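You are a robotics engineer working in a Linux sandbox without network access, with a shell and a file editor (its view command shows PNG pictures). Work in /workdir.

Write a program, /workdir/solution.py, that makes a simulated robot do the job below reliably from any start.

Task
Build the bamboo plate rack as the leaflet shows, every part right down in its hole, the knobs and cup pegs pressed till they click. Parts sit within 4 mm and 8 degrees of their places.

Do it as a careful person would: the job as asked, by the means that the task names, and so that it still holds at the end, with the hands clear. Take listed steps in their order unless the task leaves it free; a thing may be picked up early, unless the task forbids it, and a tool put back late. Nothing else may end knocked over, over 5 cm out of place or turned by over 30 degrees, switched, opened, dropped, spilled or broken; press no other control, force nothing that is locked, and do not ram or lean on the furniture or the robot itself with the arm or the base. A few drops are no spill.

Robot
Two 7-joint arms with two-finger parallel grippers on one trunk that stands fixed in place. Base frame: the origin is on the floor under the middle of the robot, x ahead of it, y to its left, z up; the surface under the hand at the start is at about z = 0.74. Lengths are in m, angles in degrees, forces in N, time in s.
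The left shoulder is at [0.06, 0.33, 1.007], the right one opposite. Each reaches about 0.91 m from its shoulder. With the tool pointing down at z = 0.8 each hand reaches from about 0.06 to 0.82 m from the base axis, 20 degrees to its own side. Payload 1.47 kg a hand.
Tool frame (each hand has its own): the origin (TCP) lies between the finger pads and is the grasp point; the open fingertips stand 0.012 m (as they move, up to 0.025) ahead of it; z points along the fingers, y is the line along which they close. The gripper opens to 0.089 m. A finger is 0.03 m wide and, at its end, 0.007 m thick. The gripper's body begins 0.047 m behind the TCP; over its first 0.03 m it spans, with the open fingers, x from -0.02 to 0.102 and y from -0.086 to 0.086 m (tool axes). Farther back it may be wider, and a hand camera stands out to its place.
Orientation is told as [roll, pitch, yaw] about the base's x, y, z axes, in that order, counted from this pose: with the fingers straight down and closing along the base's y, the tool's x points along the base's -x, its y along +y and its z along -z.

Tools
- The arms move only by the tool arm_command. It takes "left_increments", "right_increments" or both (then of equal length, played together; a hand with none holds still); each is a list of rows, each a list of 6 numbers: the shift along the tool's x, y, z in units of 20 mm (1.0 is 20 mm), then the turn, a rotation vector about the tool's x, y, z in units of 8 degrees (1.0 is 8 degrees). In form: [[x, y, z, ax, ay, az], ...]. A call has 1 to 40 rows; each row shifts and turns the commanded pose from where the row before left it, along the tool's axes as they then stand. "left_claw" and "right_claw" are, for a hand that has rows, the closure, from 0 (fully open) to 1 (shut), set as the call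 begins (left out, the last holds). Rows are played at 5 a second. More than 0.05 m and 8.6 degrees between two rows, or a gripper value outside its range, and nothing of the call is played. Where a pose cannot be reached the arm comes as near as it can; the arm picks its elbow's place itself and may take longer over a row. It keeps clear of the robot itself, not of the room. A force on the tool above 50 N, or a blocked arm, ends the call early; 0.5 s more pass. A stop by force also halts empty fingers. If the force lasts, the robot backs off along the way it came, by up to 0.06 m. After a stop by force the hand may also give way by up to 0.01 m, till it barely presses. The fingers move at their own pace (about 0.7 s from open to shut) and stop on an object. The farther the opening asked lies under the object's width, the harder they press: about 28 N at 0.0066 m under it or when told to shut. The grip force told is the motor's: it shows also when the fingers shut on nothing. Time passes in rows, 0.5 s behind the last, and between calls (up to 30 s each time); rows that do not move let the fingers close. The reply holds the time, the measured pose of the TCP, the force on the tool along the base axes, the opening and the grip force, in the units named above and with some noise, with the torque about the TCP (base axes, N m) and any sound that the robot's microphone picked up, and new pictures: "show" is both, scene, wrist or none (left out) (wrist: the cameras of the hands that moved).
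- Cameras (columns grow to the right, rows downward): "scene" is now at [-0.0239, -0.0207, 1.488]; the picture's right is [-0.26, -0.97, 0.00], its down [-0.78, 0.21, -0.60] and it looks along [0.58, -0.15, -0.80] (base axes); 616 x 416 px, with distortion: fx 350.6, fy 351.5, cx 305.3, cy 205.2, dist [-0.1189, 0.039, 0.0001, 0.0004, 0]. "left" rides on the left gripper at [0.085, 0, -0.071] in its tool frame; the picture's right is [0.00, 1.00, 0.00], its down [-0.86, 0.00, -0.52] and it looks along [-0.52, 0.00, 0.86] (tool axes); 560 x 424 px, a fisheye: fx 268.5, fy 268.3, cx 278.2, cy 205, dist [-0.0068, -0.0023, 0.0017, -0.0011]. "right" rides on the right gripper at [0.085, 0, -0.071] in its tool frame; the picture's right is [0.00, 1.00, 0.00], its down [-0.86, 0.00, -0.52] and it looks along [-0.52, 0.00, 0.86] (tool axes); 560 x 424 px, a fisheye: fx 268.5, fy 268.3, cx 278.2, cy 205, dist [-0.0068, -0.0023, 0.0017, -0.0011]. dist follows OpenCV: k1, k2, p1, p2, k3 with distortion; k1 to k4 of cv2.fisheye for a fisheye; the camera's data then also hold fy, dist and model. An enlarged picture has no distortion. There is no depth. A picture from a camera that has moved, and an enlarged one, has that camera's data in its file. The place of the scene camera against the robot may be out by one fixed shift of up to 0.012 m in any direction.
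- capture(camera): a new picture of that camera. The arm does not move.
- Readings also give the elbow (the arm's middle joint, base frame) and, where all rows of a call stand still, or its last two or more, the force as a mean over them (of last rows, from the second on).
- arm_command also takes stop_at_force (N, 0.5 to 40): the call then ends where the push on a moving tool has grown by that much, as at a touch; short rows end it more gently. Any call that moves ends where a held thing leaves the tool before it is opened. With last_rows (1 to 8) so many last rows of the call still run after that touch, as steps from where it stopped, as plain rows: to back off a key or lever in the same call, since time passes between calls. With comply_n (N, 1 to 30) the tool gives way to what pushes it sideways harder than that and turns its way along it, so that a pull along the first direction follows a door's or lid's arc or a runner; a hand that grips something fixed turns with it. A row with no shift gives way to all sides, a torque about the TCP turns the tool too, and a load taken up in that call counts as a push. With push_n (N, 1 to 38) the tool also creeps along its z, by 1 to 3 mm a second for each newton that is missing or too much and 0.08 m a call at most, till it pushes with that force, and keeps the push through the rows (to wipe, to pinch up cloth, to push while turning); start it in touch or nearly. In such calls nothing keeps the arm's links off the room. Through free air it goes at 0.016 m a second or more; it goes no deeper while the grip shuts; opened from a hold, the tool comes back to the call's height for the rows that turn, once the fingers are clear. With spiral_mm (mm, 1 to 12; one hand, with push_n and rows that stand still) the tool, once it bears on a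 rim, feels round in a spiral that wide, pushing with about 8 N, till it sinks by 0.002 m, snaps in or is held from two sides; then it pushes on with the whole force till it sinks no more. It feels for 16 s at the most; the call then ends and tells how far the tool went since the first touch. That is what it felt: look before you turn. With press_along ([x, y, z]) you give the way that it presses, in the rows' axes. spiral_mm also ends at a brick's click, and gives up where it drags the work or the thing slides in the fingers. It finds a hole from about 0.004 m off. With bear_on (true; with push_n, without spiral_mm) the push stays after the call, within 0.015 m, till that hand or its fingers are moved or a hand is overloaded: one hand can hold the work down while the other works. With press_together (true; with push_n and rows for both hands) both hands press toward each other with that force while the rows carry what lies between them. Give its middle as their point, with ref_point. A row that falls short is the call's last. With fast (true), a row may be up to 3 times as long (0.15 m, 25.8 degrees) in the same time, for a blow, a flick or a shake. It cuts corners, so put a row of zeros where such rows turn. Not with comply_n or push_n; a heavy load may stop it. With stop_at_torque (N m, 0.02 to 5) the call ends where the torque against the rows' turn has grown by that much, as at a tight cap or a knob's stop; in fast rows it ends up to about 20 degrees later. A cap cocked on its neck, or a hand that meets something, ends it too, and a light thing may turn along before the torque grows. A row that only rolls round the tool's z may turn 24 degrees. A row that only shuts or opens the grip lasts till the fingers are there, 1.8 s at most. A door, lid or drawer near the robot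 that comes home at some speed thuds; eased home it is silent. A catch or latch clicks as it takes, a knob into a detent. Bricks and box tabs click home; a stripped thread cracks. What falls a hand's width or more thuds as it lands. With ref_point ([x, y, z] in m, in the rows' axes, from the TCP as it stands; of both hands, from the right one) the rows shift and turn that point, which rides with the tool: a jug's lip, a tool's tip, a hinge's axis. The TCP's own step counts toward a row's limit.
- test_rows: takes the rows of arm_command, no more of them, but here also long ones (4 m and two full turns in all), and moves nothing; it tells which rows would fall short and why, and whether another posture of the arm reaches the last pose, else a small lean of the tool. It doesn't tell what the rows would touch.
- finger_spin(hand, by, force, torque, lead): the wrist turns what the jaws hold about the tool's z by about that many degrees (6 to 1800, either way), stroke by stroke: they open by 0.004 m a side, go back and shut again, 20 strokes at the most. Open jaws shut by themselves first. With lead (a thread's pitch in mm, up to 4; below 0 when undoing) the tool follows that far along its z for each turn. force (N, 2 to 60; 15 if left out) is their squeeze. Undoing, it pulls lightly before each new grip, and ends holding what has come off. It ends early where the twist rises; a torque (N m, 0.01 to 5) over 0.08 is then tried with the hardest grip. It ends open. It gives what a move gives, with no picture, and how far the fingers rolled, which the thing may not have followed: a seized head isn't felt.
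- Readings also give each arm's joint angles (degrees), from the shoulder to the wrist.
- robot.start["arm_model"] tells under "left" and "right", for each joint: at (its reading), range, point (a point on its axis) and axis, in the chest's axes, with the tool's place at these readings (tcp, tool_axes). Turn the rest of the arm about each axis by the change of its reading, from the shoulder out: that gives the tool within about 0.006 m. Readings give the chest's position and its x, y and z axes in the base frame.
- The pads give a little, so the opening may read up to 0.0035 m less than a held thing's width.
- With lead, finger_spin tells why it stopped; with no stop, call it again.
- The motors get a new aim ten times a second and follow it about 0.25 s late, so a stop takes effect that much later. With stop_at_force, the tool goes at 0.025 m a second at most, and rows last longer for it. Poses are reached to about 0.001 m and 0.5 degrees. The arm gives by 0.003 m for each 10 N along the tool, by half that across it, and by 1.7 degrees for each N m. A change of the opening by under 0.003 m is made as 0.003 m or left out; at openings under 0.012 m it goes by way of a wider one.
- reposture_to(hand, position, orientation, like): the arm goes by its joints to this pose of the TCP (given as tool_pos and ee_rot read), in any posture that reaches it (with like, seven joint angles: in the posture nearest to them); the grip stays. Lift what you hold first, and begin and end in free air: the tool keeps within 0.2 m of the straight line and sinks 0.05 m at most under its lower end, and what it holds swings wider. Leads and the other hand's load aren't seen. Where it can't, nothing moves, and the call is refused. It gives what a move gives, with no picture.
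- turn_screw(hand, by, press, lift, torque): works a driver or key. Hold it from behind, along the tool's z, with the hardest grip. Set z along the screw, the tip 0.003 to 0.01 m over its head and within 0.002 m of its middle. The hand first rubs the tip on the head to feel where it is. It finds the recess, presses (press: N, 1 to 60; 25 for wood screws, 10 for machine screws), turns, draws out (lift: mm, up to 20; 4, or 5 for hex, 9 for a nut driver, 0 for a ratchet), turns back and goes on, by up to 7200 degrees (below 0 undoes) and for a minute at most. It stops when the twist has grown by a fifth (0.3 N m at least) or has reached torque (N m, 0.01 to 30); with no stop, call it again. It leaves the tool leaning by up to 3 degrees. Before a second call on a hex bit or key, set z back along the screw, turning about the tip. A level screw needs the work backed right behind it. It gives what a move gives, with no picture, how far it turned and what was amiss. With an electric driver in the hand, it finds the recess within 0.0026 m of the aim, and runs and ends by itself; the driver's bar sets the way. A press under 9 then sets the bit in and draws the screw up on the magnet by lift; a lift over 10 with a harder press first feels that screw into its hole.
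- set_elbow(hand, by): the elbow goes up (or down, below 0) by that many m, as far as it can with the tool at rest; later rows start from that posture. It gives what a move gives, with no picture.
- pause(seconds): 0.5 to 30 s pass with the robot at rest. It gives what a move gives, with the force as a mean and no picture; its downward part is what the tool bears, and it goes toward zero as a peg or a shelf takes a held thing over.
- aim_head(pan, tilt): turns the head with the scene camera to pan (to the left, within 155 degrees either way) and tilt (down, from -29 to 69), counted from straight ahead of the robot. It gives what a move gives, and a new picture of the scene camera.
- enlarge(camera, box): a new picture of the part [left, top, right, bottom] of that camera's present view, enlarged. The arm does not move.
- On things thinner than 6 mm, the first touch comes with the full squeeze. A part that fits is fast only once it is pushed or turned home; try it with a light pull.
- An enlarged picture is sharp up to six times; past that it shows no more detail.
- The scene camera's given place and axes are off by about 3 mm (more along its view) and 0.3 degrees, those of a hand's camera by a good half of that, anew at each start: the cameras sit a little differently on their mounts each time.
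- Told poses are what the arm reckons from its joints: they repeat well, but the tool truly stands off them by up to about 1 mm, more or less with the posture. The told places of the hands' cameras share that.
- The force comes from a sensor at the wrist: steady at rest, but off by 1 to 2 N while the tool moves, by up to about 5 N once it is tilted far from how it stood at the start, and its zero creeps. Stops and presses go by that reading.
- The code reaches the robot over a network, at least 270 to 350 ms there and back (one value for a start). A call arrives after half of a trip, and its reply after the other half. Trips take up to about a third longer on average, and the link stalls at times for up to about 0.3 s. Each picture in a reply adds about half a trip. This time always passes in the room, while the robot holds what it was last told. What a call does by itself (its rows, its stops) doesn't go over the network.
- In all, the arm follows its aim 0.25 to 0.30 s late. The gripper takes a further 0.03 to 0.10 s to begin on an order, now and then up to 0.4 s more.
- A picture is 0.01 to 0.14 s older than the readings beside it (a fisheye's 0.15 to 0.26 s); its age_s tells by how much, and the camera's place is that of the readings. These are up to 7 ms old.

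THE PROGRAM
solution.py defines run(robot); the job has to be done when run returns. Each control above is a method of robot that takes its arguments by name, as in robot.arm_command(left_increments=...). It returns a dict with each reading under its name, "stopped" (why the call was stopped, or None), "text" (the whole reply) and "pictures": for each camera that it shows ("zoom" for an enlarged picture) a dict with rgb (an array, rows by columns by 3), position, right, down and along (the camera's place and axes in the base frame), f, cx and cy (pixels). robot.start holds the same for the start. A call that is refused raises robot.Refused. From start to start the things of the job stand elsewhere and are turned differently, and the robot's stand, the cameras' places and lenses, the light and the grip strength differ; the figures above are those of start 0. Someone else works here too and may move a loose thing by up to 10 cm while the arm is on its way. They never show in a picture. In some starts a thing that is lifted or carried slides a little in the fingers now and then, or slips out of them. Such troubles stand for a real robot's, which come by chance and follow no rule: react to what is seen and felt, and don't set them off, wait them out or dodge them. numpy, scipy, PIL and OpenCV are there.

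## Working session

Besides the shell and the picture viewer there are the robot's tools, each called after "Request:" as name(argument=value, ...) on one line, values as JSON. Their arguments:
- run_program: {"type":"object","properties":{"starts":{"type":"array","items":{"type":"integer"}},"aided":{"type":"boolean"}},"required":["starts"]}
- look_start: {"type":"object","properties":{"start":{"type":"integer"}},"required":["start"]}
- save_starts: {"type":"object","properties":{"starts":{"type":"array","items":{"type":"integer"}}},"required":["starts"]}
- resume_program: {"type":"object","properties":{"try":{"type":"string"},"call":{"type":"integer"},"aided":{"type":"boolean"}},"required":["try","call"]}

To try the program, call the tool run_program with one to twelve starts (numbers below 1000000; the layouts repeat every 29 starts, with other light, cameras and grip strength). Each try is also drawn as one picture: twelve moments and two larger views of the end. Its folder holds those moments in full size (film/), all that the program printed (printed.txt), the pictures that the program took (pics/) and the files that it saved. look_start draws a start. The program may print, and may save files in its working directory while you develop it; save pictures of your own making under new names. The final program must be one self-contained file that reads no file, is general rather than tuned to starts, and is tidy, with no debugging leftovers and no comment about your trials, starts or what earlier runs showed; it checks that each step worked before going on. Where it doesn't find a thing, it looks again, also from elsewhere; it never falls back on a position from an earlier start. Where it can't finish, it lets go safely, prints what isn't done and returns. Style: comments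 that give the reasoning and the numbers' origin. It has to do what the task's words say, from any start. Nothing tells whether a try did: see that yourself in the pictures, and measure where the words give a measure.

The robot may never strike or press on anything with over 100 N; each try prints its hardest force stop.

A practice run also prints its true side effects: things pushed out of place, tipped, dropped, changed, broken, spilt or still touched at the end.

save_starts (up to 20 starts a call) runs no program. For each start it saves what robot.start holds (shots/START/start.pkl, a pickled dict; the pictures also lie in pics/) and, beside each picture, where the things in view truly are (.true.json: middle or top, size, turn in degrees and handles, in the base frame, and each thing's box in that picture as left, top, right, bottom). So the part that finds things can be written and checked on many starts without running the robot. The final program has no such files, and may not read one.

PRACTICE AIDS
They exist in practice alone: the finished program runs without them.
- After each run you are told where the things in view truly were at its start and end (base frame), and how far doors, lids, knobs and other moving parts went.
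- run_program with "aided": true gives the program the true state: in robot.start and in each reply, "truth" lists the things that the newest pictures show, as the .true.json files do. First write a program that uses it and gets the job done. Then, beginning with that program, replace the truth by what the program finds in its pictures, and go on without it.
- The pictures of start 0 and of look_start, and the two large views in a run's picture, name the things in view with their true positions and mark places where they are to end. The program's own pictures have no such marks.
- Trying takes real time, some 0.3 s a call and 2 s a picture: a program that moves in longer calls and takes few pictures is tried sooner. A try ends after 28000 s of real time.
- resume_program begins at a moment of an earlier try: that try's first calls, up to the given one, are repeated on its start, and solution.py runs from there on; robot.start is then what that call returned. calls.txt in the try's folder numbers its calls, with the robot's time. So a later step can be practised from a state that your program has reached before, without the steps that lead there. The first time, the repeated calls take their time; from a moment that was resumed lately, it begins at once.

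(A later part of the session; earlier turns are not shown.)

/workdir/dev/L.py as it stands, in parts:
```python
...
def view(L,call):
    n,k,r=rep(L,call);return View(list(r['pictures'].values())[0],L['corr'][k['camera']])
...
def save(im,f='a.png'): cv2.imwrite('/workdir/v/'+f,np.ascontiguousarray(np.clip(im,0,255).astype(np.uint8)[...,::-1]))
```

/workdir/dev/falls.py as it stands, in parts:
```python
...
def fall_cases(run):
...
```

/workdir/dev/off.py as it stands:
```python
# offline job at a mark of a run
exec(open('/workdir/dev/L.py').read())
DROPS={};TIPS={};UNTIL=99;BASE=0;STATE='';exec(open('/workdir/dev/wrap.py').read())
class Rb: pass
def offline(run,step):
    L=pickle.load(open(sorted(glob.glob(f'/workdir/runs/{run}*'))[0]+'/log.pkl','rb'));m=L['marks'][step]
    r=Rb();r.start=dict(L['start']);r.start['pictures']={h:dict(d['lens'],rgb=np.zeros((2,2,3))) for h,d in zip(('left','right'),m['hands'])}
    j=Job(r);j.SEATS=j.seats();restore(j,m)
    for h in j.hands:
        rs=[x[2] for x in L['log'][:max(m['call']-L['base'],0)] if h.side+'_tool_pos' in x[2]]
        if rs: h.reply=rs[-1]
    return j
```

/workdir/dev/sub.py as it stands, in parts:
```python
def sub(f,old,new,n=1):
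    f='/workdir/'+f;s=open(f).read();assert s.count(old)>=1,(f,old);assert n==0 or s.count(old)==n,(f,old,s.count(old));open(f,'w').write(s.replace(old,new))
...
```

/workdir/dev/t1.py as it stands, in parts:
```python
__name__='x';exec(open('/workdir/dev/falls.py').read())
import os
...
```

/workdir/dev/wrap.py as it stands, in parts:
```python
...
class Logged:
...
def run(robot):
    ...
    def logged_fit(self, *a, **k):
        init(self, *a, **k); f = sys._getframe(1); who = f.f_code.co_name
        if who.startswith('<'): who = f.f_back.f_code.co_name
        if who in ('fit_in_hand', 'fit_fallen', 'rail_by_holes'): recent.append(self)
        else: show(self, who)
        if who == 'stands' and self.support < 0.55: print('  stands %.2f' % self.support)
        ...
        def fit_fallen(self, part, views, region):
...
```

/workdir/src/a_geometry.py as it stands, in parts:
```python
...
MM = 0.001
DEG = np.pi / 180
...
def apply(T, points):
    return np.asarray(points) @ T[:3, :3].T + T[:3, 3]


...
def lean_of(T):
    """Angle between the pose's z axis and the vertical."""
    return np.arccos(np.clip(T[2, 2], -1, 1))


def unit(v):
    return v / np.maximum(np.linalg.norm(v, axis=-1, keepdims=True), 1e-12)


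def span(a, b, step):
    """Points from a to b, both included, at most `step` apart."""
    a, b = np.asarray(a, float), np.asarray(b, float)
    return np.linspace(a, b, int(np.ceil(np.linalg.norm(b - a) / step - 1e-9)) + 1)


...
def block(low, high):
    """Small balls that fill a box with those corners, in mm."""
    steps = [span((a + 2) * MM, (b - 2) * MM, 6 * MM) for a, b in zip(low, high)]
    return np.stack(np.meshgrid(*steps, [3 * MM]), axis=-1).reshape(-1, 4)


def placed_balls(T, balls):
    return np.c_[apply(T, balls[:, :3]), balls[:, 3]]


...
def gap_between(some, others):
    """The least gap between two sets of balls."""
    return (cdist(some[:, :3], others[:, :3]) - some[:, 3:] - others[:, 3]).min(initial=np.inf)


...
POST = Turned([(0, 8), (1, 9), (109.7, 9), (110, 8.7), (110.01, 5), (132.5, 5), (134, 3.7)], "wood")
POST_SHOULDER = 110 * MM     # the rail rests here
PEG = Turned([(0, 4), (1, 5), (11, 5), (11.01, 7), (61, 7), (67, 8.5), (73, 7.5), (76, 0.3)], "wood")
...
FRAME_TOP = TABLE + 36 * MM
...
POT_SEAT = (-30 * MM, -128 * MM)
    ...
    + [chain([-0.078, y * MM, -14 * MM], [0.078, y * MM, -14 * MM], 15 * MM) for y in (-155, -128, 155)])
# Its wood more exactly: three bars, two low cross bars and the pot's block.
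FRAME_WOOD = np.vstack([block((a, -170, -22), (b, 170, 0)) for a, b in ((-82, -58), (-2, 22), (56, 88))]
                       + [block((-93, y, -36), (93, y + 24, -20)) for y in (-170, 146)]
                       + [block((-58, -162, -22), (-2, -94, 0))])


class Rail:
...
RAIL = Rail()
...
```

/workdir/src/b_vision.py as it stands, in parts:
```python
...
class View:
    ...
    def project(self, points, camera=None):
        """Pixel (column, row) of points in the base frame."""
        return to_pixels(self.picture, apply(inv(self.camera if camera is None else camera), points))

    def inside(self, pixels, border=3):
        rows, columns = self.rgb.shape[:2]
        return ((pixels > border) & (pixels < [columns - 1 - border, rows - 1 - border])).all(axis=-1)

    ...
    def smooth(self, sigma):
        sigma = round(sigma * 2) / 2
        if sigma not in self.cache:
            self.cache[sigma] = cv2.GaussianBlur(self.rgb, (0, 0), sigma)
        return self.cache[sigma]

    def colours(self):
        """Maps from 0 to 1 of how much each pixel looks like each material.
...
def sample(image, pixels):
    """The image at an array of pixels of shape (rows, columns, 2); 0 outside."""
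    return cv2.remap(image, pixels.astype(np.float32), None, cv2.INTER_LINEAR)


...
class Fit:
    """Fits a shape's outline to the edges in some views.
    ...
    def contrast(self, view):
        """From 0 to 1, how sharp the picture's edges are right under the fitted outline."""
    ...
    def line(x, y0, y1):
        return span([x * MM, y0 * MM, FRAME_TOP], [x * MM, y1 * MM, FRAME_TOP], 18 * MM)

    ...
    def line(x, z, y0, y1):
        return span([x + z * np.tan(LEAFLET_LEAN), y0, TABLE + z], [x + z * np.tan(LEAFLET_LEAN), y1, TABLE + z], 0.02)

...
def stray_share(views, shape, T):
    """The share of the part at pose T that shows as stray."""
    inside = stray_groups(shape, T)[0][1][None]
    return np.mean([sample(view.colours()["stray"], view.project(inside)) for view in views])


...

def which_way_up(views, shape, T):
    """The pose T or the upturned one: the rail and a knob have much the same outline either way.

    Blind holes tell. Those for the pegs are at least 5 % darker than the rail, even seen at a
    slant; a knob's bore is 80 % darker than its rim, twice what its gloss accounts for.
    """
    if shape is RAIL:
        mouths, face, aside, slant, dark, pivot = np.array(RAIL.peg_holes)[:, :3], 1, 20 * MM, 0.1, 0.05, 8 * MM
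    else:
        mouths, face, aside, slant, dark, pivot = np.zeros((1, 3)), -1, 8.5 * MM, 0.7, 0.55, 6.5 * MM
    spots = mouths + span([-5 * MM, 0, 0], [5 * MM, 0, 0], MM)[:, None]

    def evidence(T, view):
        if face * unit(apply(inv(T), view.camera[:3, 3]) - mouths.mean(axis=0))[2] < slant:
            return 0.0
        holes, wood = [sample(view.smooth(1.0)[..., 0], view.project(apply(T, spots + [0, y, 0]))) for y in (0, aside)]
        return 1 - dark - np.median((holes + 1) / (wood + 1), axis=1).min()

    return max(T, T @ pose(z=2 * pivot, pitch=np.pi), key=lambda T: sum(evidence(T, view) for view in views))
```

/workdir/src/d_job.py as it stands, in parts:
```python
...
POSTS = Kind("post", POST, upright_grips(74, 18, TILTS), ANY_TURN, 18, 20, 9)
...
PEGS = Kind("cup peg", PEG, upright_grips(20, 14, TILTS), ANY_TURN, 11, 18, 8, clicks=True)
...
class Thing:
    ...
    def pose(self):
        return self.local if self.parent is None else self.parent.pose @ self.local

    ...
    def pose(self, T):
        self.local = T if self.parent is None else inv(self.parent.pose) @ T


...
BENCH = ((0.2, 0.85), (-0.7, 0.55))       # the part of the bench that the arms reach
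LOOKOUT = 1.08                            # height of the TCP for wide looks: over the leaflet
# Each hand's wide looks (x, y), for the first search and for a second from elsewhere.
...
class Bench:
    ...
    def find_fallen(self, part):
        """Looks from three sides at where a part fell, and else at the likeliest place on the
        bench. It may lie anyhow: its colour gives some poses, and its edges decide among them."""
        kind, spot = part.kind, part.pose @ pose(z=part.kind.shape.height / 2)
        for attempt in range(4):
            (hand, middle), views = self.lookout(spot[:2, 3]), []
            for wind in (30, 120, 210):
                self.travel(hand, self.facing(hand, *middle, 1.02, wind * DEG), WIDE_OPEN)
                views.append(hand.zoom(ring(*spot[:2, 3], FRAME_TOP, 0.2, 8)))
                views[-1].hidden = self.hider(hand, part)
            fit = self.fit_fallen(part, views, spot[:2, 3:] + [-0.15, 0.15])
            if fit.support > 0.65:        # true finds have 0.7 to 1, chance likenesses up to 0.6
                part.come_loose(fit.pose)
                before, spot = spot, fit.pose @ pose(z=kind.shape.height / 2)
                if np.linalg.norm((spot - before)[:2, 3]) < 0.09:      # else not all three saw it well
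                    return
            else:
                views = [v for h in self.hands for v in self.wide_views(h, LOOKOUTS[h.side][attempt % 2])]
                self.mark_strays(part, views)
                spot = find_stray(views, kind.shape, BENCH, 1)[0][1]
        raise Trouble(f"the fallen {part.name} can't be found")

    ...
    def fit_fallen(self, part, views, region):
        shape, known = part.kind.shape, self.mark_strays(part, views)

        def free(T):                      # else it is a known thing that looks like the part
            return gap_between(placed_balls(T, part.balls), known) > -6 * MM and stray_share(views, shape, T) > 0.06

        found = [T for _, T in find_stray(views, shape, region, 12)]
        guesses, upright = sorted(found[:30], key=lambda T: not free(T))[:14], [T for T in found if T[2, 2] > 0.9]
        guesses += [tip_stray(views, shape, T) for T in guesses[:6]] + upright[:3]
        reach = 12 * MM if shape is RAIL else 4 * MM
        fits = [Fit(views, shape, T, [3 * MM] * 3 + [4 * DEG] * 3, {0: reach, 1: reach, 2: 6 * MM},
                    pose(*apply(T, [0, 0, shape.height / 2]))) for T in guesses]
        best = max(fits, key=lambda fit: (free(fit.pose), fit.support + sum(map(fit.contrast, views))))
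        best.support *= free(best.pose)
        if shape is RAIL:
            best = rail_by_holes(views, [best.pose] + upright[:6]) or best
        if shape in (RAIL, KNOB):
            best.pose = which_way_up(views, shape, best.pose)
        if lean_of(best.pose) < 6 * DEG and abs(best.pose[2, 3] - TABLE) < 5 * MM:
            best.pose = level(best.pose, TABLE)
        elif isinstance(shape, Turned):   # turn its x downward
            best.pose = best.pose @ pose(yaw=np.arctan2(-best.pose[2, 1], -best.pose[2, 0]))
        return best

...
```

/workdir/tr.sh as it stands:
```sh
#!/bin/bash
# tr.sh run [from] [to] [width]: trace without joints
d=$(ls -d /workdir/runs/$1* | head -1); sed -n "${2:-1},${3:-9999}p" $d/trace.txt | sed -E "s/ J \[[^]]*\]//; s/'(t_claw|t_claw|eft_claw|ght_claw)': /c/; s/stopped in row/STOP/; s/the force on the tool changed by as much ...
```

```bash
cd /workdir && ./tr.sh 055_start14 488 575 230; ls runs/055_start14 | grep -E "fit_4[0-9][0-9]"
```

```text
==== step 5 cup peg call 402
403 t=898.4 r n=0 [0.5213,-0.4548,0.8634] [0.0,-7.7,-61.8] F [-0.2,0.1,-0.1] w 0.0889 0.1  
404 t=900.5 r n=3 [0.5213,-0.4543,0.8634] [0.0,-7.8,-62.2] F [-0.1,0.2,0.0] w 0.0315 0.0 c0.64 
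405 enlarge camera: right,box: [213,132,335,254] 
    fit_405_33_sight wood [0.02 0.24 -0.05 | -0.00 -0.01 0.00] sup 1.00 sw -0.00 n=231
406 t=902.2 r n=1 [0.5212,-0.4543,0.8558] [0.0,-7.8,-62.2] F [-0.1,0.3,0.0] w 0.0315 0.0 c0.64 
407 t=905.7 r n=13 [0.5213,-0.4543,0.7955] [0.0,-7.8,-62.2] F [-0.3,0.1,0.0] w 0.0315 0.1 at_force: 5,c0.64 
408 t=907.8 r n=3 [0.5212,-0.4542,0.7956] [0.0,-7.8,-62.2] F [-0.3,0.1,0.0] w 0.014 25.7 c1.0 
409 t=909.7 r n=5 [0.5213,-0.4545,0.8208] [0.0,-7.8,-62.1] F [-0.2,0.2,-0.1] w 0.014 26.0 c1.0 
410 t=912.1 r n=2 [0.5209,-0.4544,0.8807] [0.0,-7.7,-62.1] F [-0.2,-0.1,-0.4] w 0.014 26.2 c1.0 
411 t=914.5 r n=0 [0.5251,-0.2639,0.9343] [-0.1,-8.3,-34.8] F [-0.3,0.1,0.0] w 0.014 25.8  
      miss [-1.21 -0.56 -0.01 | -0.14 -0.07 0.26]
412 t=916.2 r n=0 [0.6168,-0.1374,0.9687] [-0.2,-8.0,-19.7] F [-0.5,-0.1,0.0] w 0.014 25.9  
413 t=917.9 r n=4 [0.6288,-0.1124,0.9724] [-0.2,-8.0,-19.7] F [-0.4,0.0,-0.1] w 0.0255 0.0 c0.71 
414 t=920.4 r n=3 [0.6277,-0.1112,0.9727] [-0.2,-8.0,-19.7] F [-0.3,0.0,0.0] w 0.0171 26.0 c1.0 
415 t=922.0 r n=0 [0.6459,-0.0126,0.9744] [0.0,-8.2,-6.5] F [-0.2,-0.1,0.0] w 0.0171 26.1  
416 t=923.5 r n=3 [0.6459,-0.0127,0.9743] [0.0,-8.2,-6.6] F [-0.3,-0.1,0.0] w 0.0171 25.7 c1.0 
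417 enlarge camera: right,box: [142,123,404,385] 
418 t=925.6 r n=3 [0.646,-0.0126,0.9506] [0.1,-8.2,-6.6] F [-0.4,0.2,0.1] w 0.0171 26.3 c1.0 
      miss [-0.09 0.08 -1.20 | -0.11 -0.20 0.10]
419 enlarge camera: right,box: [150,141,394,385] 
    fit_419_34_hand1 wood [-0.22 0.50 1.01 | -0.13 -0.88 0.04] sup 0.55 sw -0.19 n=184
      held change [ 0.   0.5 -8. ] plain sup 0.46
    fit_419_35_aim_at_seat hole [-3.93 0.49 -0.80 | 0.06 -0.01 -0.29] sup 0.45 sw -0.18 n=70
!!!! TROUBLE the rack isnt where it was
420 t=932.3 r n=0 [0.5517,-0.1686,1.0802] [0.1,0.1,-11.8] F [0.0,0.0,-0.1] w 0.0171 26.2  
421 t=933.9 r n=3 [0.5516,-0.1685,1.0801] [0.1,0.1,-11.7] F [-0.2,0.1,-0.1] w 0.0171 26.5 c1.0 
422 capture camera: right 
423 t=935.8 r n=0 [0.501,-0.0597,1.0801] [-0.1,0.0,1.6] F [-0.6,0.1,0.0] w 0.0171 25.8  
424 t=937.3 r n=3 [0.5011,-0.0598,1.08] [-0.1,0.0,1.5] F [-0.3,-0.1,-0.1] w 0.0171 26.4 c1.0 
425 capture camera: right 
426 t=939.8 r n=0 [0.6464,-0.0119,0.9661] [0.0,-7.2,-5.6] F [-0.4,0.0,-0.2] w 0.0171 26.4  
427 t=941.3 r n=3 [0.6461,-0.0123,0.9665] [0.0,-7.2,-5.6] F [-0.2,0.0,-0.1] w 0.0171 25.8 c1.0 
428 enlarge camera: right,box: [135,127,413,405] 
429 t=943.3 r n=3 [0.646,-0.0122,0.9409] [0.0,-7.2,-5.6] F [-0.3,0.1,0.0] w 0.0171 25.9 c1.0 
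430 enlarge camera: right,box: [145,149,401,405] 
    fit_430_36_hand2 wood [-0.03 -0.03 4.63 | 0.09 -1.32 -0.01] sup 0.53 sw -0.28 n=125
      held change [ 0.4 -0.  -1.3] plain sup 0.52
    fit_430_37_aim_at_seat hole [-0.00 -1.14 -0.20 | 0.05 -0.00 -1.32] sup 0.97 sw -0.23 n=128
431 t=950.2 r n=3 [0.6466,-0.0132,0.9307] [0.1,-6.1,-6.9] F [-0.1,-0.3,1.8] w 0.0171 26.1 c1.0 
432 t=953.6 r n=18 [0.6467,-0.0141,0.9176] [0.1,-6.3,-7.1] F [-0.6,-1.3,1.8] w 0.0168 26.4 at_force: 9,c1.0 STOP 13 (right hand): 
433 t=955.1 r n=3 [0.6463,-0.0139,0.9175] [0.2,-5.8,-6.8] F [0.0,-1.4,3.6] w 0.0168 26.3 c1.0 
434 t=956.5 r n=3 [0.646,-0.0134,0.9173] [-0.2,-5.7,-6.8] F [-0.4,-1.7,5.8] w 0.0168 25.8 c1.0 
435 t=958.1 r n=3 [0.6464,-0.0136,0.9172] [0.1,-5.8,-6.9] F [-0.8,-1.5,8.2] w 0.0168 25.5 c1.0 
436 t=959.6 r n=3 [0.6462,-0.0135,0.9171] [0.2,-5.9,-7.0] F [-1.1,-1.7,11.5] w 0.0168 26.1 c1.0 
437 t=961.1 r n=3 [0.6456,-0.0132,0.9169] [0.2,-6.0,-7.1] F [-1.2,-1.8,13.8] w 0.0168 26.2 c1.0 
438 t=962.6 r n=3 [0.6458,-0.0134,0.9167] [0.3,-6.1,-7.0] F [-1.6,-1.5,16.0] w 0.0168 25.9 c1.0 
439 t=964.1 r n=3 [0.6459,-0.013,0.9165] [0.0,-6.0,-7.1] F [-1.7,-1.8,18.9] w 0.0168 26.5 c1.0 
440 t=965.6 r n=3 [0.6446,-0.0142,0.9107] [0.0,-5.7,-6.6] F [-1.7,-1.6,15.6] w 0.0168 26.2 c1.0 
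441 t=967.2 r n=3 [0.6454,-0.0145,0.9109] [0.1,-5.7,-6.6] F [-2.7,-2.1,18.7] w 0.0168 25.6 c1.0 
442 t=968.7 r n=3 [0.6469,-0.0144,0.9112] [0.1,-6.0,-7.1] F [-3.1,-3.7,22.1] w 0.0168 25.6 c1.0 
443 t=970.6 r n=5 [0.6463,-0.0129,0.9114] [0.0,-5.6,-7.0] F [-0.3,-0.2,0.8] w 0.0168 25.7 c1.0 
444 enlarge camera: right,box: [177,209,375,407] 
    fit_444_38_hand6 wood [-0.39 -0.08 0.38 | 0.15 1.96 -0.01] sup 0.56 sw -0.36 n=76
      held change [-0.7 -0.1  6.3] plain sup 0.46
445 t=975.2 r n=3 [0.6464,-0.0133,0.9113] [0.0,-5.6,-7.1] F [-0.5,-0.4,2.2] w 0.0241 0.0 c0.73 
446 t=978.1 r n=10 [0.6465,-0.0138,0.9881] [0.0,-5.6,-7.1] F [-0.3,-0.1,0.0] w 0.0245 0.0 c0.73 
447 enlarge camera: right,box: [225,140,329,244] 
    fit_447_39_stands wood [1.14 -1.00 0.90 | -3.86 1.97 -0.00] sup 0.25 sw -0.02 n=64
448 t=981.3 r n=4 [0.652,-0.0138,1.009] [0.0,-14.7,-6.9] F [-0.3,-0.1,0.0] w 0.0 19.7 c1.0 
449 t=982.9 r n=3 [0.652,-0.0137,1.0091] [0.0,-14.7,-6.9] F [-0.2,0.0,0.0] w 0.0 20.1 c1.0 
450 t=988.0 r n=21 [0.6526,-0.0137,0.9679] [0.0,-15.1,-6.9] F [-0.2,0.0,0.2] w 0.0 19.8 at_force: 4,c1.0 
451 t=989.8 r n=5 [0.6525,-0.0142,0.9975] [0.0,-15.1,-7.0] F [-0.2,-0.2,0.0] w 0.0 20.2 c1.0 
!!!! TROUBLE the cup peg isnt right down
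452 t=993.9 r n=1 [0.6522,-0.0144,1.0066] [0.0,-15.1,-6.9] F [-0.2,-0.1,0.0] w 0.0 19.7 c1.0 
453 t=1000.3 r n=0 [0.6446,-0.013,1.0064] [0.2,-7.9,68.1] F [-0.2,-0.3,-0.4] w 0.0 19.8  
454 t=1001.8 r n=3 [0.645,-0.013,0.9885] [0.1,-8.0,68.1] F [-0.3,-0.2,0.1] w 0.0318 0.1 c0.64 
455 enlarge camera: right,box: [216,131,338,253] 
    fit_455_40_sight wood [-6.28 11.92 0.01 | 0.01 0.07 -0.00] sup 0.61 sw 0.02 n=103
456 t=1003.8 r n=2 [0.6386,-0.0006,0.9808] [0.1,-8.0,68.1] F [-0.2,-0.3,0.1] w 0.0318 0.1 c0.64 
457 t=1007.3 r n=13 [0.6388,-0.0002,0.9193] [0.1,-7.9,68.1] F [-0.1,0.0,0.2] w 0.0318 0.1 at_force: 5,c0.64 
458 t=1009.0 r n=3 [0.6388,-0.0,0.9195] [0.1,-8.0,68.1] F [-0.2,0.0,0.1] w 0.0 20.9 c1.0 
459 t=1010.9 r n=3 [0.6388,-0.0001,0.9195] [0.1,-8.0,68.1] F [-0.1,0.0,0.1] w 0.0318 0.1 c0.64 
460 t=1013.2 r n=7 [0.6381,0.0003,0.9885] [0.1,-8.0,68.1] F [-0.3,-0.2,-0.3] w 0.0318 0.1 c0.64 
!!!! TROUBLE the fingers missed the cup peg
461 t=1014.4 r n=1 [0.6389,0.0003,1.0072] [0.1,-7.9,68.1] F [-0.2,-0.1,-0.4] w 0.0318 0.0 c0.64 
462 t=1021.1 r n=0 [0.5118,-0.0727,1.0203] [0.0,0.0,-0.3] F [-0.2,-0.3,-0.3] w 0.0318 0.0  
463 t=1023.0 r n=3 [0.5123,-0.0724,1.0202] [0.0,0.0,-0.5] F [-0.1,0.0,-0.1] w 0.0886 0.0 c0.0 
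464 enlarge camera: right,box: [183,53,451,321] 
465 t=1026.4 r n=0 [0.5117,-0.0729,1.0202] [-0.1,0.0,-90.4] F [0.0,-0.1,-0.1] w 0.0886 0.0  
466 t=1027.9 r n=3 [0.5118,-0.073,1.0201] [-0.1,0.0,-90.3] F [0.0,-0.1,0.0] w 0.0886 0.0 c0.0 
467 enlarge camera: right,box: [206,0,506,300] 
468 t=1031.4 r n=0 [0.5119,-0.0726,1.0201] [0.0,-0.1,179.6] F [-0.1,-0.1,0.0] w 0.0886 0.0  
469 t=1032.9 r n=3 [0.512,-0.0729,1.0202] [0.0,-0.1,179.7] F [0.0,0.0,0.0] w 0.0886 0.0 c0.0 
470 enlarge camera: right,box: [81,0,381,300] 
   fallen 2 [0.627,-0.104,0.754] lean 90 c[65,68,67] s0.00
   truth []
471 t=1045.4 r n=0 [0.3597,-0.44,1.0801] [0.2,0.0,-50.0] F [0.0,0.1,-0.3] w 0.0886 0.0  
fit_405_33_sight.jpg
fit_419_34_hand1.jpg
fit_419_35_aim_at_seat.jpg
fit_430_36_hand2.jpg
fit_430_37_aim_at_seat.jpg
fit_444_38_hand6.jpg
fit_447_39_stands.jpg
fit_455_40_sight.jpg
```

```bash
cd /workdir && cat > dev/rod.py <<'E'
__name__='x';exec(open('/workdir/dev/falls.py').read())
def light_strips(view, shape, middle, height, count=4):
    radius, eye = shape.r[3], view.camera[:3, 3]
    light = np.log(view.smooth(1.0)[..., :2].mean(axis=2) + 25)
    grid = np.stack(np.meshgrid(span(-0.15, 0.15, 3 * MM), span(-0.15, 0.15, MM), [0.0]), axis=-1)[:, :, 0]
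    found = []
    for yaw in np.arange(0, 180, 4) * DEG:
        level_ = pose(*middle, height, yaw)
        axis = apply(level_, grid)
        centre = view.project(axis)
        aside = view.project(axis + radius * unit(np.cross(axis - eye, level_[:3, 0]))) - centre
        at = {s: sample(light, centre + s * aside) for s in (-1.2, -0.9, -0.55, 0.55, 0.9, 1.2)}
        wood = sample(view.colours()["wood"], centre) * view.inside(centre, 10)
        sc = []
        for s in (-1, 1):
            e = np.maximum(at[0.55 * s] - at[0.9 * s], 0); e2 = np.abs(at[0.9*s] - at[1.2*s])
            sc.append(cv2.blur(wood * e / (e + 0.04), (17, 1)) * cv2.blur(e2/(e2+0.04),(17,1))**P)
        score = np.minimum(*sc)
        i = np.unravel_index(score.argmax(), score.shape)
        found.append((score[i], pose(*axis[i], yaw)))
    return sorted(found, key=lambda o: -o[0])
P=0.5
rows=[]
for run,idx in (('055_start17',(7,11)),('055_start18',(4,5))):
  for i,(L,f,j,part,views,truth) in enumerate(fall_cases(run)):
    if i not in idx: continue
    ims=[]
    for v in views:
        t0=time.time();fs=light_strips(v,PEG,f['region'].mean(axis=1),FRAME_TOP+7*MM);im=v.rgb.copy();used=[]
        for s,T in fs:
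            if len(used)<5 and all(np.linalg.norm((T-U)[:2,3])>0.02 for U in used):
                used.append(T);a,b=v.project(apply(T,[[-.025,0,0],[.025,0,0]])).astype(int)
                cv2.line(im,tuple(a),tuple(b),(255,0,0) if len(used)==1 else (0,0,255),1);cv2.putText(im,'%.2f'%s,tuple(b),0,.5,(255,255,255))
        ims.append(im);print(run,i,f['call'],time.time()-t0,im.shape)
    rows.append(np.hstack([cv2.resize(i,(480,480)) for i in ims]))
save(np.vstack(rows))
E
python3 dev/rod.py
```

```text
055_start17 7 322 0.341977596282959 (560, 560, 3)
055_start17 7 322 0.3532216548919678 (560, 560, 3)
055_start17 7 322 0.3674485683441162 (560, 560, 3)
055_start17 11 422 0.34911274909973145 (560, 560, 3)
055_start17 11 422 0.3585479259490967 (560, 560, 3)
055_start17 11 422 0.3650779724121094 (560, 560, 3)
055_start18 4 268 0.3271365165710449 (560, 560, 3)
055_start18 4 268 0.3506178855895996 (560, 560, 3)
055_start18 4 268 0.36094236373901367 (560, 560, 3)
055_start18 5 277 0.3340616226196289 (560, 560, 3)
055_start18 5 277 0.3248910903930664 (560, 560, 3)
055_start18 5 277 0.346174955368042 (560, 560, 3)
```

View /workdir/v/a.png

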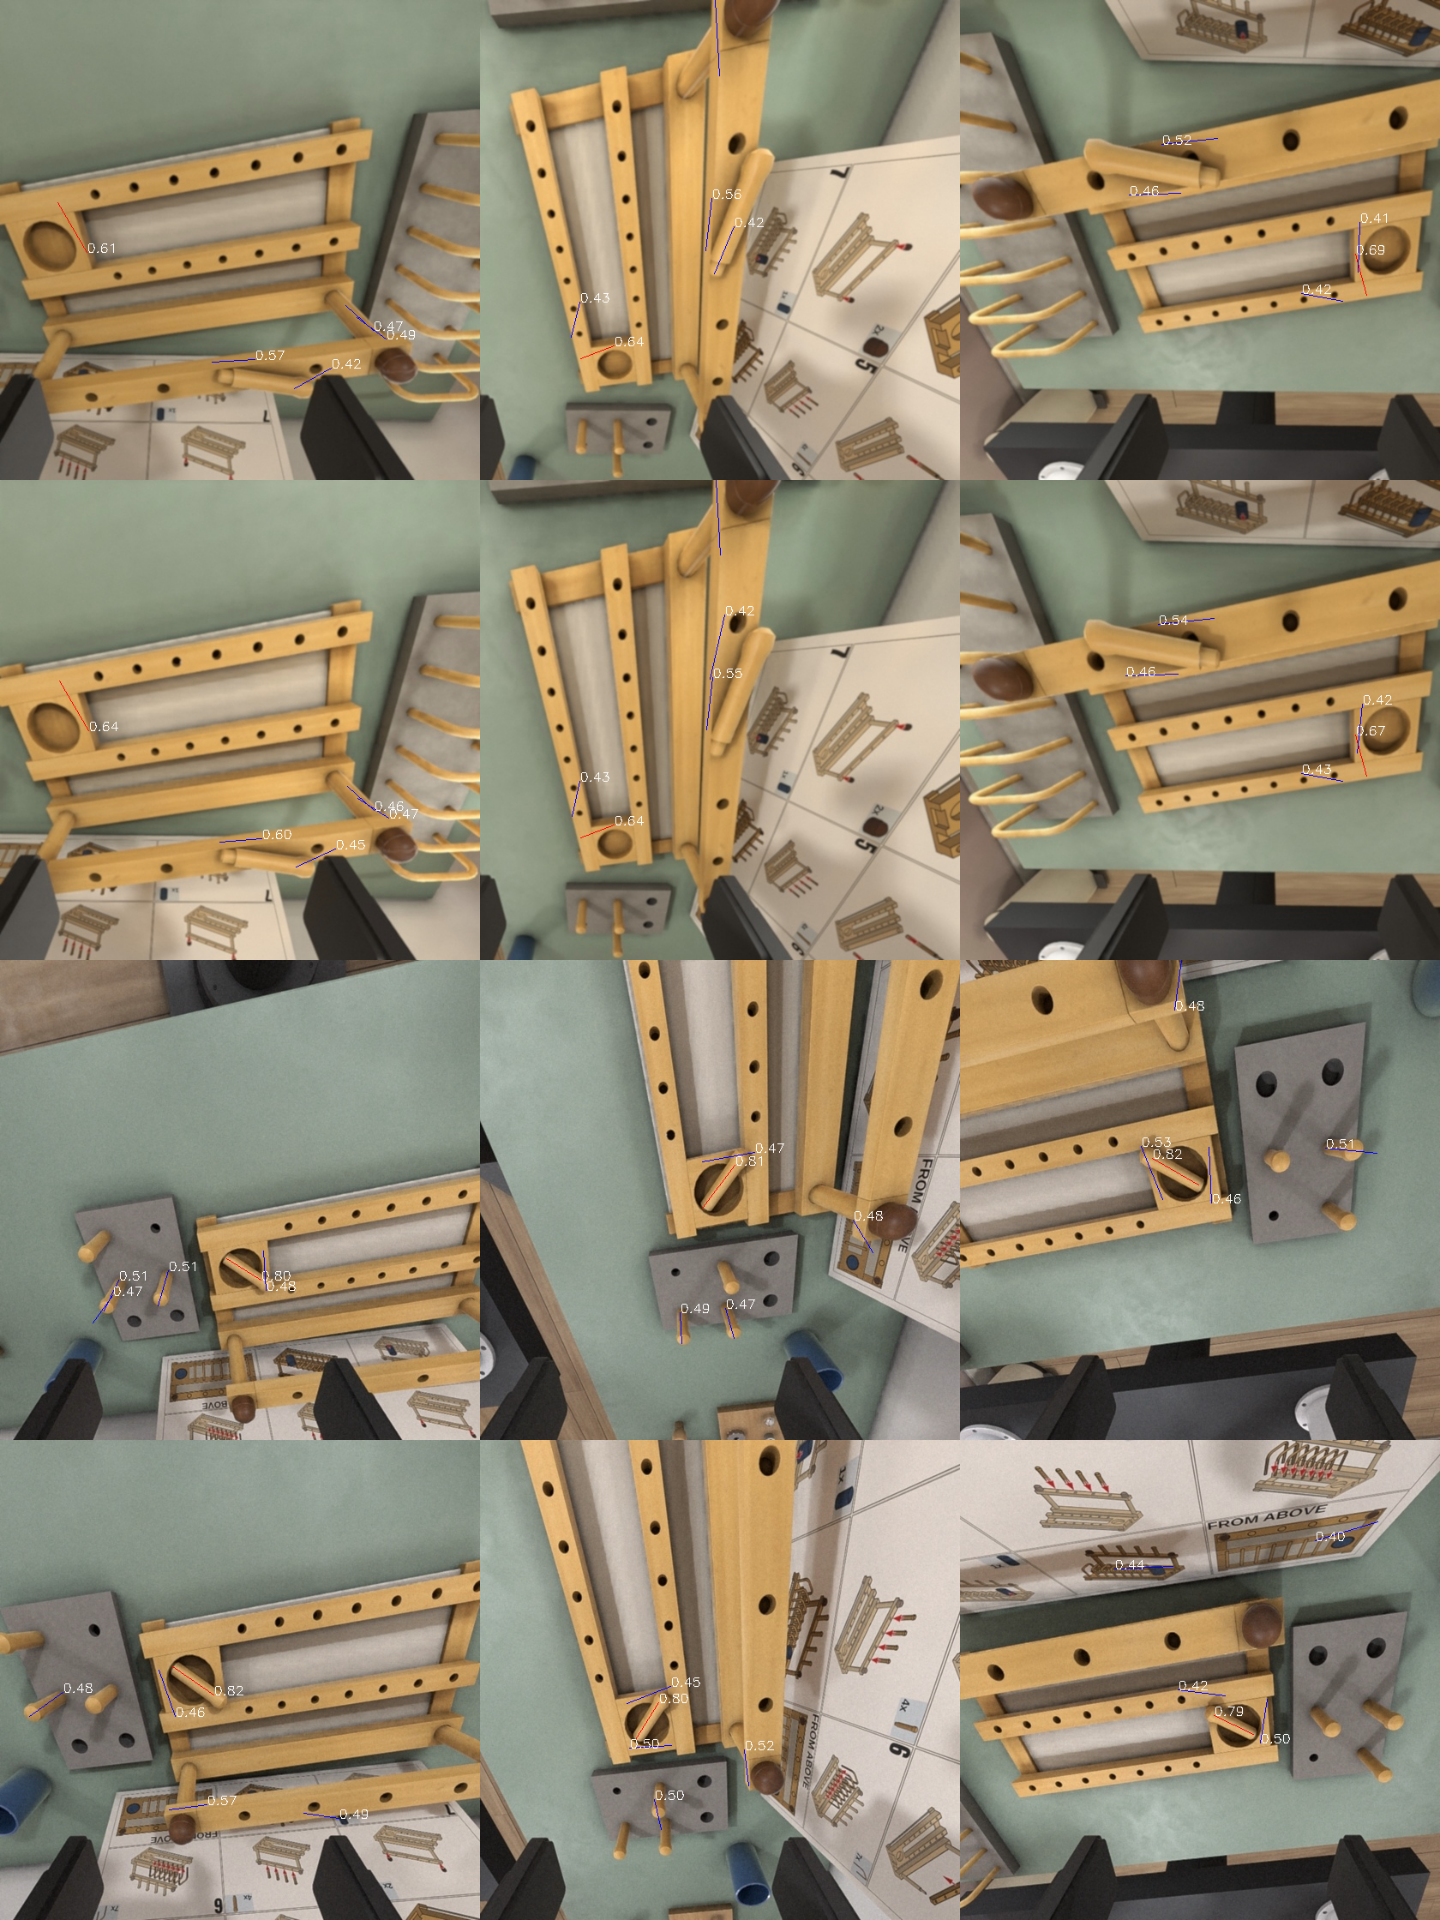

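```bash
cd /workdir && cat > dev/rod.py <<'E'
__name__='x';exec(open('/workdir/dev/falls.py').read())
def rod_shading(view, radius, axis, along):
    """From 0 to 1, how well the view shows wooden rods along the rows of points `axis`."""
    centre = view.project(axis)
    aside = view.project(axis + radius * unit(np.cross(axis - view.camera[:3, 3], along))) - centre
    light, flanks = np.log(view.smooth(1.0)[..., 1] + 25), []
    for side in (aside, -aside):
        inner, rim, outer = [sample(light, centre + share * side) for share in (0.55, 0.9, 1.2)]
        darker, edge = np.maximum(inner - rim, 0), np.abs(outer - rim)
        flanks.append((darker / (darker + 0.04) * np.sqrt(edge / (edge + 0.04))).mean(axis=1))
    return np.minimum(*flanks) * sample(view.colours()["wood"], centre).mean(axis=1)

def rod_by_shading(views, shape, region, floor):
    radius, (low, high) = shape.r[3], {POST: (0, 0.11), PEG: (0.011, 0.061)}[shape]
    steps, random = np.linspace(low - high, high - low, 9)[:, None] / 2, np.random.default_rng(0)

    def score(rods):
        along = Rotation.from_euler("yz", rods[:, 3:]).apply([0, 0, 1])[:, None]
        return np.mean([rod_shading(view, radius, rods[:, None, :3] + steps * along, along) for view in views], axis=0)

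    rods = random.uniform([*region[:, 0], floor, 70 * DEG, 0], [*region[:, 1], floor + 2 * radius, 110 * DEG, np.pi], (N, 5))
    for spread in (2, 2, 1.5, 1, 1, 0.5, 0.3):
        scores = np.concatenate([score(rods[k:k + 10000]) for k in range(0, len(rods), 10000)])
        best = rods[np.argsort(-scores)[:300]]
        rods = np.vstack([best, *(best + random.normal(0, spread, (20, 300, 5)) * [MM, MM, MM, 2 * DEG, DEG])])
    x, y, z, lean, yaw = best[0]
    return scores.max(), [pose(x, y, z, yaw, lean + turn) @ pose(z=-(low + high) / 2) for turn in (0, np.pi)]
N=100000
for run,idx in (('055_start17',(7,11)),('055_start18',(4,5,8,12))):
  for i,(L,f,j,part,views,truth) in enumerate(fall_cases(run)):
    if i not in idx: continue
    for floor in (FRAME_TOP,j.rail.pose[2,3]+RAIL.height):
        t0=time.time();s,Ts=rod_by_shading(views,PEG,f['region'],floor)
        fits=[Fit(views,PEG,T,[3*MM]*3+[4*DEG]*3,{2:10*MM},T@pose(z=.038)) for T in Ts]
        print(run,i,'%.2f'%s,[(np.round(apply(x.pose,[0,0,.038]),3).tolist(),round(lean_of(x.pose)/DEG),round(x.support,2),[int(100*x.contrast(v)) for v in views]) for x in fits],'%.0fs'%(time.time()-t0))
E
python3 dev/rod.py
```

```text
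055_start17 7 0.53 [([0.521, -0.157, 0.781], 49, 0.43, [48, 42, 38]), ([0.528, -0.159, 0.777], 127, 0.42, [44, 42, 46])] 1s
055_start17 7 0.55 [([0.596, 0.008, 0.892], 88, 0.7, [53, 54, 52]), ([0.595, 0.007, 0.893], 96, 0.52, [51, 49, 42])] 1s
055_start17 11 0.54 [([0.518, -0.156, 0.785], 50, 0.38, [40, 43, 43]), ([0.515, -0.16, 0.778], 132, 0.4, [47, 40, 52])] 1s
055_start17 11 0.54 [([0.596, 0.008, 0.891], 88, 0.69, [54, 55, 53]), ([0.595, 0.006, 0.893], 97, 0.48, [51, 47, 43])] 1s
055_start18 4 0.81 [([0.486, -0.157, 0.776], 74, 0.86, [62, 65, 63]), ([0.486, -0.158, 0.776], 107, 0.83, [57, 60, 56])] 1s
055_start18 4 0.45 [([0.563, -0.18, 0.888], 58, 0.25, [47, 37, 16]), ([0.558, -0.175, 0.894], 122, 0.26, [43, 39, 16])] 1s
055_start18 5 0.82 [([0.486, -0.157, 0.776], 73, 0.86, [66, 63, 65]), ([0.485, -0.158, 0.776], 106, 0.76, [58, 58, 61])] 1s
055_start18 5 0.49 [([0.501, -0.12, 0.895], 48, 0.28, [24, 45, 55]), ([0.495, -0.13, 0.883], 137, 0.28, [22, 44, 56])] 1s
055_start18 8 0.82 [([0.485, -0.158, 0.777], 76, 0.85, [63, 64, 66]), ([0.484, -0.16, 0.775], 111, 0.65, [59, 54, 56])] 1s
055_start18 8 0.43 [([0.494, -0.131, 0.88], 50, 0.32, [28, 49, 54]), ([0.492, -0.134, 0.878], 135, 0.34, [25, 47, 56])] 1s
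055_start18 12 0.81 [([0.491, -0.152, 0.778], 76, 0.68, [55, 58, 51]), ([0.49, -0.153, 0.778], 104, 0.71, [56, 54, 51])] 1s
055_start18 12 0.37 [([0.576, -0.184, 0.875], 72, 0.32, [42, 27, 0]), ([0.577, -0.186, 0.874], 110, 0.31, [41, 30, 0])] 1s
```

```bash
cd /workdir && cp -r src src_old11 && cat dev/sub.py && python3 - <<'E'
exec(open('/workdir/dev/sub.py').read())
sub(A,'''# Its wood more exactly: three bars, two low cross bars and the pot's block.
''','''# Its wood more exactly: three bars, two low cross bars and the pot's block, less its seat.
''')
sub(A,'''                       + [block((-58, -162, -22), (-2, -94, 0))])
''','''                       + [block((-58, -162, -22), (-2, -94, 0))])
FRAME_WOOD = FRAME_WOOD[(cdist(FRAME_WOOD[:, :2], [POT_SEAT])[:, 0] > 27 * MM) | (FRAME_WOOD[:, 2] < -17 * MM)]
''')
sub(B,'''def which_way_up(''','''def rod_by_shading(views, shape, region, floor):
    """Fits, either way round, of a post or a peg that lies on other wood at the height `floor`.

    Its colour can't tell it there, but a round rod darkens toward both its flanks. Rods
    (x, y, z, lean, yaw) are tried at random, and then ever closer round the best ones.
    """
    radius, (low, high) = shape.r[3], {POST: (0, POST_SHOULDER), PEG: (11 * MM, 61 * MM)}[shape]    # its plain length

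    def likeness(view, rods):
        along = Rotation.from_euler("yz", rods[:, 3:]).apply([0, 0, 1])[:, None]
        axis = rods[:, None, :3] + along * np.linspace(low - high, high - low, 9)[:, None] / 2
        middle, light, flanks = view.project(axis), np.log(view.smooth(1.0)[..., 1] + 25), []
        aside = view.project(axis + radius * unit(np.cross(axis - view.camera[:3, 3], along))) - middle
        for side in (aside, -aside):
            inner, rim, outer = [sample(light, middle + share * side) for share in (0.55, 0.9, 1.2)]
            darker, edge = np.maximum(inner - rim, 0), np.abs(outer - rim)
            flanks.append((darker / (darker + 0.04) * np.sqrt(edge / (edge + 0.04))).mean(axis=1))
        return np.minimum(*flanks) * sample(view.colours()["wood"], middle).mean(axis=1)

    random, ranges = np.random.default_rng(0), np.r_[region, [[floor, floor + 2 * radius], [1.2, 1.9], [0, np.pi]]]
    rods = random.uniform(*ranges.T, (200000, 5))
    for spread in (2, 2, 1.5, 1, 1, 0.5, 0.3):
        scores = np.concatenate([sum(likeness(view, some) for view in views) for some in np.array_split(rods, 20)])
        best = rods[np.argsort(-scores)[:300]]
        rods = np.vstack([best, *(best + random.normal(0, spread, (20, 300, 5)) * [MM, MM, MM, 2 * DEG, DEG])])
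    x, y, z, lean, yaw = best[0]
    return [Fit(views, shape, T @ pose(z=-(low + high) / 2), [3 * MM] * 3 + [4 * DEG] * 3, {2: 12 * MM}, T)
            for T in (pose(x, y, z, yaw, lean), pose(x, y, z, yaw, lean + np.pi))]


def which_way_up(''')
sub(D,'''        def free(T):                      # else it is a known thing that looks like the part
            return gap_between(placed_balls(T, part.balls), known) > -6 * MM and stray_share(views, shape, T) > 0.06
''','''        def free(T, least_stray=0.06):    # else it is a known thing that looks like the part
            clear = gap_between(placed_balls(T, part.balls), known) > -6 * MM
            return clear and stray_share(views, shape, T) >= least_stray

        def merit(fit):
            return fit.support + sum(map(fit.contrast, views))
''')
sub(D,'''        best = max(fits, key=lambda fit: (free(fit.pose), fit.support + sum(map(fit.contrast, views))))
        best.support *= free(best.pose)
''','''        best = max(fits, key=lambda fit: (free(fit.pose), merit(fit)))
        best.support *= free(best.pose)
        if shape in (POST, PEG):
            rods = [fit for floor in (FRAME_TOP, self.rail.pose[2, 3] + RAIL.height)
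                    for fit in rod_by_shading(views, shape, region, floor) if free(fit.pose, 0)]
            best = max([best] + rods, key=lambda fit: (fit.support > FOUND, merit(fit)))
''')
sub(D,'''            if fit.support > 0.65:        # true finds have 0.7 to 1, chance likenesses up to 0.6
''','''            if fit.support > FOUND:
''')
sub(D,'''LOOKOUT = 1.08 ''','''FOUND = 0.65                              # support of a fallen part's fit: true ones have 0.7 to 1, chance ones 0.6
LOOKOUT = 1.08 ''')
sub(W,"'fit_fallen', 'rail_by_holes')","'fit_fallen', 'rail_by_holes', 'rod_by_shading')")
E
cat > dev/t2.py <<'E'
__name__='x';exec(open('/workdir/dev/falls.py').read())
for run in sys.argv[1:]:
  try:
    for i,(L,f,j,part,views,truth) in enumerate(fall_cases(run)):
      if part.kind not in (POSTS,PEGS): continue
      best=j.fit_fallen(part,views,f['region']);m=[0,0,part.kind.shape.height/2];a,b=apply(f['pose'],m),apply(best.pose,m)
      same=np.linalg.norm(a-b)<2*MM and best.pose[:3,2]@f['pose'][:3,2]>0.99
      print(run,i,f['call'],part.name,'s%.2f'%best.support,'same' if same else f"{np.round(a,3)} {lean_of(f['pose'])/DEG:.0f} -> {np.round(b,3)} {lean_of(best.pose)/DEG:.0f} dot {best.pose[:3,2]@f['pose'][:3,2]:.1f}",flush=True)
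  except Exception as e: print(run,'ERR',repr(e)[:80])
E
(OMP_NUM_THREADS=1 python3 dev/t2.py 055_start17 055_start18 055_start13 055_start19 055_start4 044_start66 043_start43 043_start62 > v/r1.txt 2>&1 & OMP_NUM_THREADS=1 python3 dev/t2.py 034_start15 038_start37 039_start37 041_start41 035_start19 035_start16 033_start1 055_start14 > v/r2.txt 2>&1; wait); cat v/r1.txt v/r2.txt
```

```text
def sub(f,old,new,n=1):
    f='/workdir/'+f;s=open(f).read();assert s.count(old)>=1,(f,old);assert n==0 or s.count(old)==n,(f,old,s.count(old));open(f,'w').write(s.replace(old,new))
def between(f,a,b):
    s=open('/workdir/'+f).read();i=s.index(a);return s[i:s.index(b,i)]
A,B,C,D,W='src/a_geometry.py','src/b_vision.py','src/c_hand.py','src/d_job.py','dev/wrap.py'
055_start17 7 322 cup peg s0.72 [0.716 0.087 0.768] 97 -> [0.596 0.008 0.892] 88 dot -1.0
055_start17 8 347 cup peg s0.53 same
055_start17 9 372 cup peg s0.62 same
055_start17 10 397 cup peg s0.43 [ 0.512 -0.623  0.748] 90 -> [ 0.368 -0.711  0.77 ] 103 dot 1.0
055_start17 11 422 cup peg s0.74 [ 0.562 -0.037  0.75 ] 92 -> [0.596 0.008 0.891] 88 dot -1.0
055_start17 12 447 cup peg s0.59 same
055_start17 13 472 cup peg s0.47 [ 0.423 -0.689  0.767] 81 -> [ 0.512 -0.623  0.749] 90 dot -0.2
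055_start17 14 497 cup peg s1.00 [ 0.424 -0.693  0.745] 92 -> [ 0.517 -0.808  0.9  ] 57 dot 0.5
055_start18 4 268 cup peg s0.86 [ 0.548 -0.132  0.748] 89 -> [ 0.486 -0.157  0.776] 74 dot 0.7
055_start18 5 277 cup peg s0.50 [ 0.547 -0.126  0.752] 91 -> [ 0.548 -0.132  0.748] 88 dot 1.0
055_start18 6 302 cup peg s0.46 [ 0.316 -0.658  0.76 ] 103 -> [ 0.316 -0.661  0.762] 89 dot -1.0
055_start18 7 327 cup peg s0.47 same
055_start18 8 352 cup peg s0.57 [ 0.548 -0.137  0.75 ] 89 -> [ 0.547 -0.131  0.759] 88 dot 1.0
055_start18 9 377 cup peg s0.46 same
055_start18 10 402 cup peg s0.41 [ 0.462 -0.571  0.745] 94 -> [ 0.461 -0.572  0.749] 91 dot 1.0
055_start18 11 429 cup peg s0.33 [0.244 0.302 0.74 ] 94 -> [0.243 0.318 0.736] 89 dot 1.0
055_start18 12 464 cup peg s0.96 same
055_start18 13 479 cup peg s0.97 same
055_start18 14 503 cup peg s0.98 same
055_start13 0 80 post s0.97 same
055_start13 1 102 post s0.97 same
055_start13 4 301 cup peg s0.94 same
055_start19 5 325 cup peg s0.92 same
055_start19 6 346 cup peg s0.93 same
055_start19 7 369 cup peg s1.00 same
055_start4 0 81 post s0.94 same
055_start4 1 102 post s0.98 same
055_start4 2 126 post s0.85 same
055_start4 4 302 cup peg s0.99 same
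055_start4 5 317 cup peg s0.95 same
055_start4 6 338 cup peg s0.98 same
055_start4 7 360 cup peg s0.98 same
044_start66 0 243 cup peg s0.95 same
044_start66 1 265 cup peg s0.94 same
044_start66 2 313 cup peg s0.94 same
044_start66 3 322 cup peg s0.90 same
043_start43 0 236 cup peg s0.94 same
043_start43 1 245 cup peg s0.97 same
043_start43 2 270 cup peg s0.96 same
043_start62 0 236 cup peg s0.98 same
043_start62 1 257 cup peg s1.00 same
034_start15 0 295 cup peg s0.99 same
034_start15 1 314 cup peg s0.85 same
034_start15 2 360 cup peg s0.98 same
034_start15 3 395 cup peg s0.81 same
034_start15 4 405 cup peg s0.80 same
034_start15 5 415 cup peg s0.83 same
034_start15 6 425 cup peg s0.84 same
034_start15 7 435 cup peg s0.82 same
034_start15 8 445 cup peg s0.81 same
034_start15 9 455 cup peg s0.84 same
038_start37 0 290 cup peg s0.89 same
038_start37 1 301 cup peg s0.69 [0.635 0.023 0.748] 91 -> [0.635 0.023 0.745] 109 dot 0.9
038_start37 2 310 cup peg s0.73 same
038_start37 3 319 cup peg s0.72 [0.635 0.022 0.747] 92 -> [0.635 0.022 0.744] 98 dot 1.0
038_start37 4 328 cup peg s0.73 [0.635 0.022 0.747] 92 -> [0.635 0.022 0.745] 105 dot 1.0
038_start37 5 337 cup peg s0.72 [0.635 0.022 0.747] 92 -> [0.635 0.022 0.744] 108 dot 1.0
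038_start37 6 346 cup peg s0.69 [0.635 0.023 0.748] 90 -> [0.635 0.022 0.743] 100 dot 1.0
039_start37 0 265 cup peg s0.97 same
039_start37 1 274 cup peg s0.98 same
039_start37 2 289 cup peg s0.00 same
039_start37 3 314 cup peg s0.58 [ 0.401 -0.645  0.743] 89 -> [ 0.417 -0.688  0.769] 91 dot -1.0
039_start37 4 339 cup peg s0.86 [ 0.422 -0.643  0.751] 91 -> [ 0.516 -0.753  0.901] 57 dot 0.5
039_start37 5 364 cup peg s0.48 [ 0.542 -0.697  0.75 ] 92 -> [ 0.513 -0.572  0.748] 89 dot -0.0
039_start37 6 389 cup peg s0.00 same
039_start37 7 414 cup peg s0.55 [ 0.425 -0.643  0.744] 93 -> [ 0.401 -0.642  0.743] 91 dot 1.0
039_start37 8 439 cup peg s0.50 [ 0.513 -0.572  0.744] 94 -> [ 0.367 -0.663  0.766] 105 dot 1.0
039_start37 9 464 cup peg s0.44 same
041_start41 0 196 cup peg s0.93 same
041_start41 1 218 cup peg s0.98 same
041_start41 2 298 cup peg s1.00 same
035_start19 2 319 cup peg s0.99 same
035_start19 3 340 cup peg s0.97 same
035_start19 4 363 cup peg s0.99 same
035_start16 0 59 post s0.93 same
035_start16 2 224 cup peg s0.97 same
035_start16 3 233 cup peg s0.96 same
035_start16 4 256 cup peg s0.97 same
033_start1 0 63 post s0.86 same
033_start1 1 92 post s0.88 same
033_start1 2 102 post s0.86 same
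033_start1 3 112 post s0.87 same
033_start1 4 122 post s0.92 same
033_start1 5 132 post s0.88 same
033_start1 6 142 post s0.89 same
033_start1 7 152 post s0.88 same
055_start14 12 470 cup peg s0.00 [ 0.627 -0.104  0.754] 90 -> [ 0.632 -0.099  0.747] 114 dot 0.9
055_start14 13 495 cup peg s0.66 [ 0.466 -0.788  0.769] 92 -> [ 0.467 -0.788  0.769] 89 dot -1.0
055_start14 14 520 cup peg s0.74 same
055_start14 15 529 cup peg s0.58 same
055_start14 16 554 cup peg s0.54 same
055_start14 17 579 cup peg s0.58 same
055_start14 18 604 cup peg s0.00 [ 0.476 -0.222  0.771] 88 -> [ 0.474 -0.222  0.77 ] 89 dot 1.0
055_start14 19 629 cup peg s0.60 same
```

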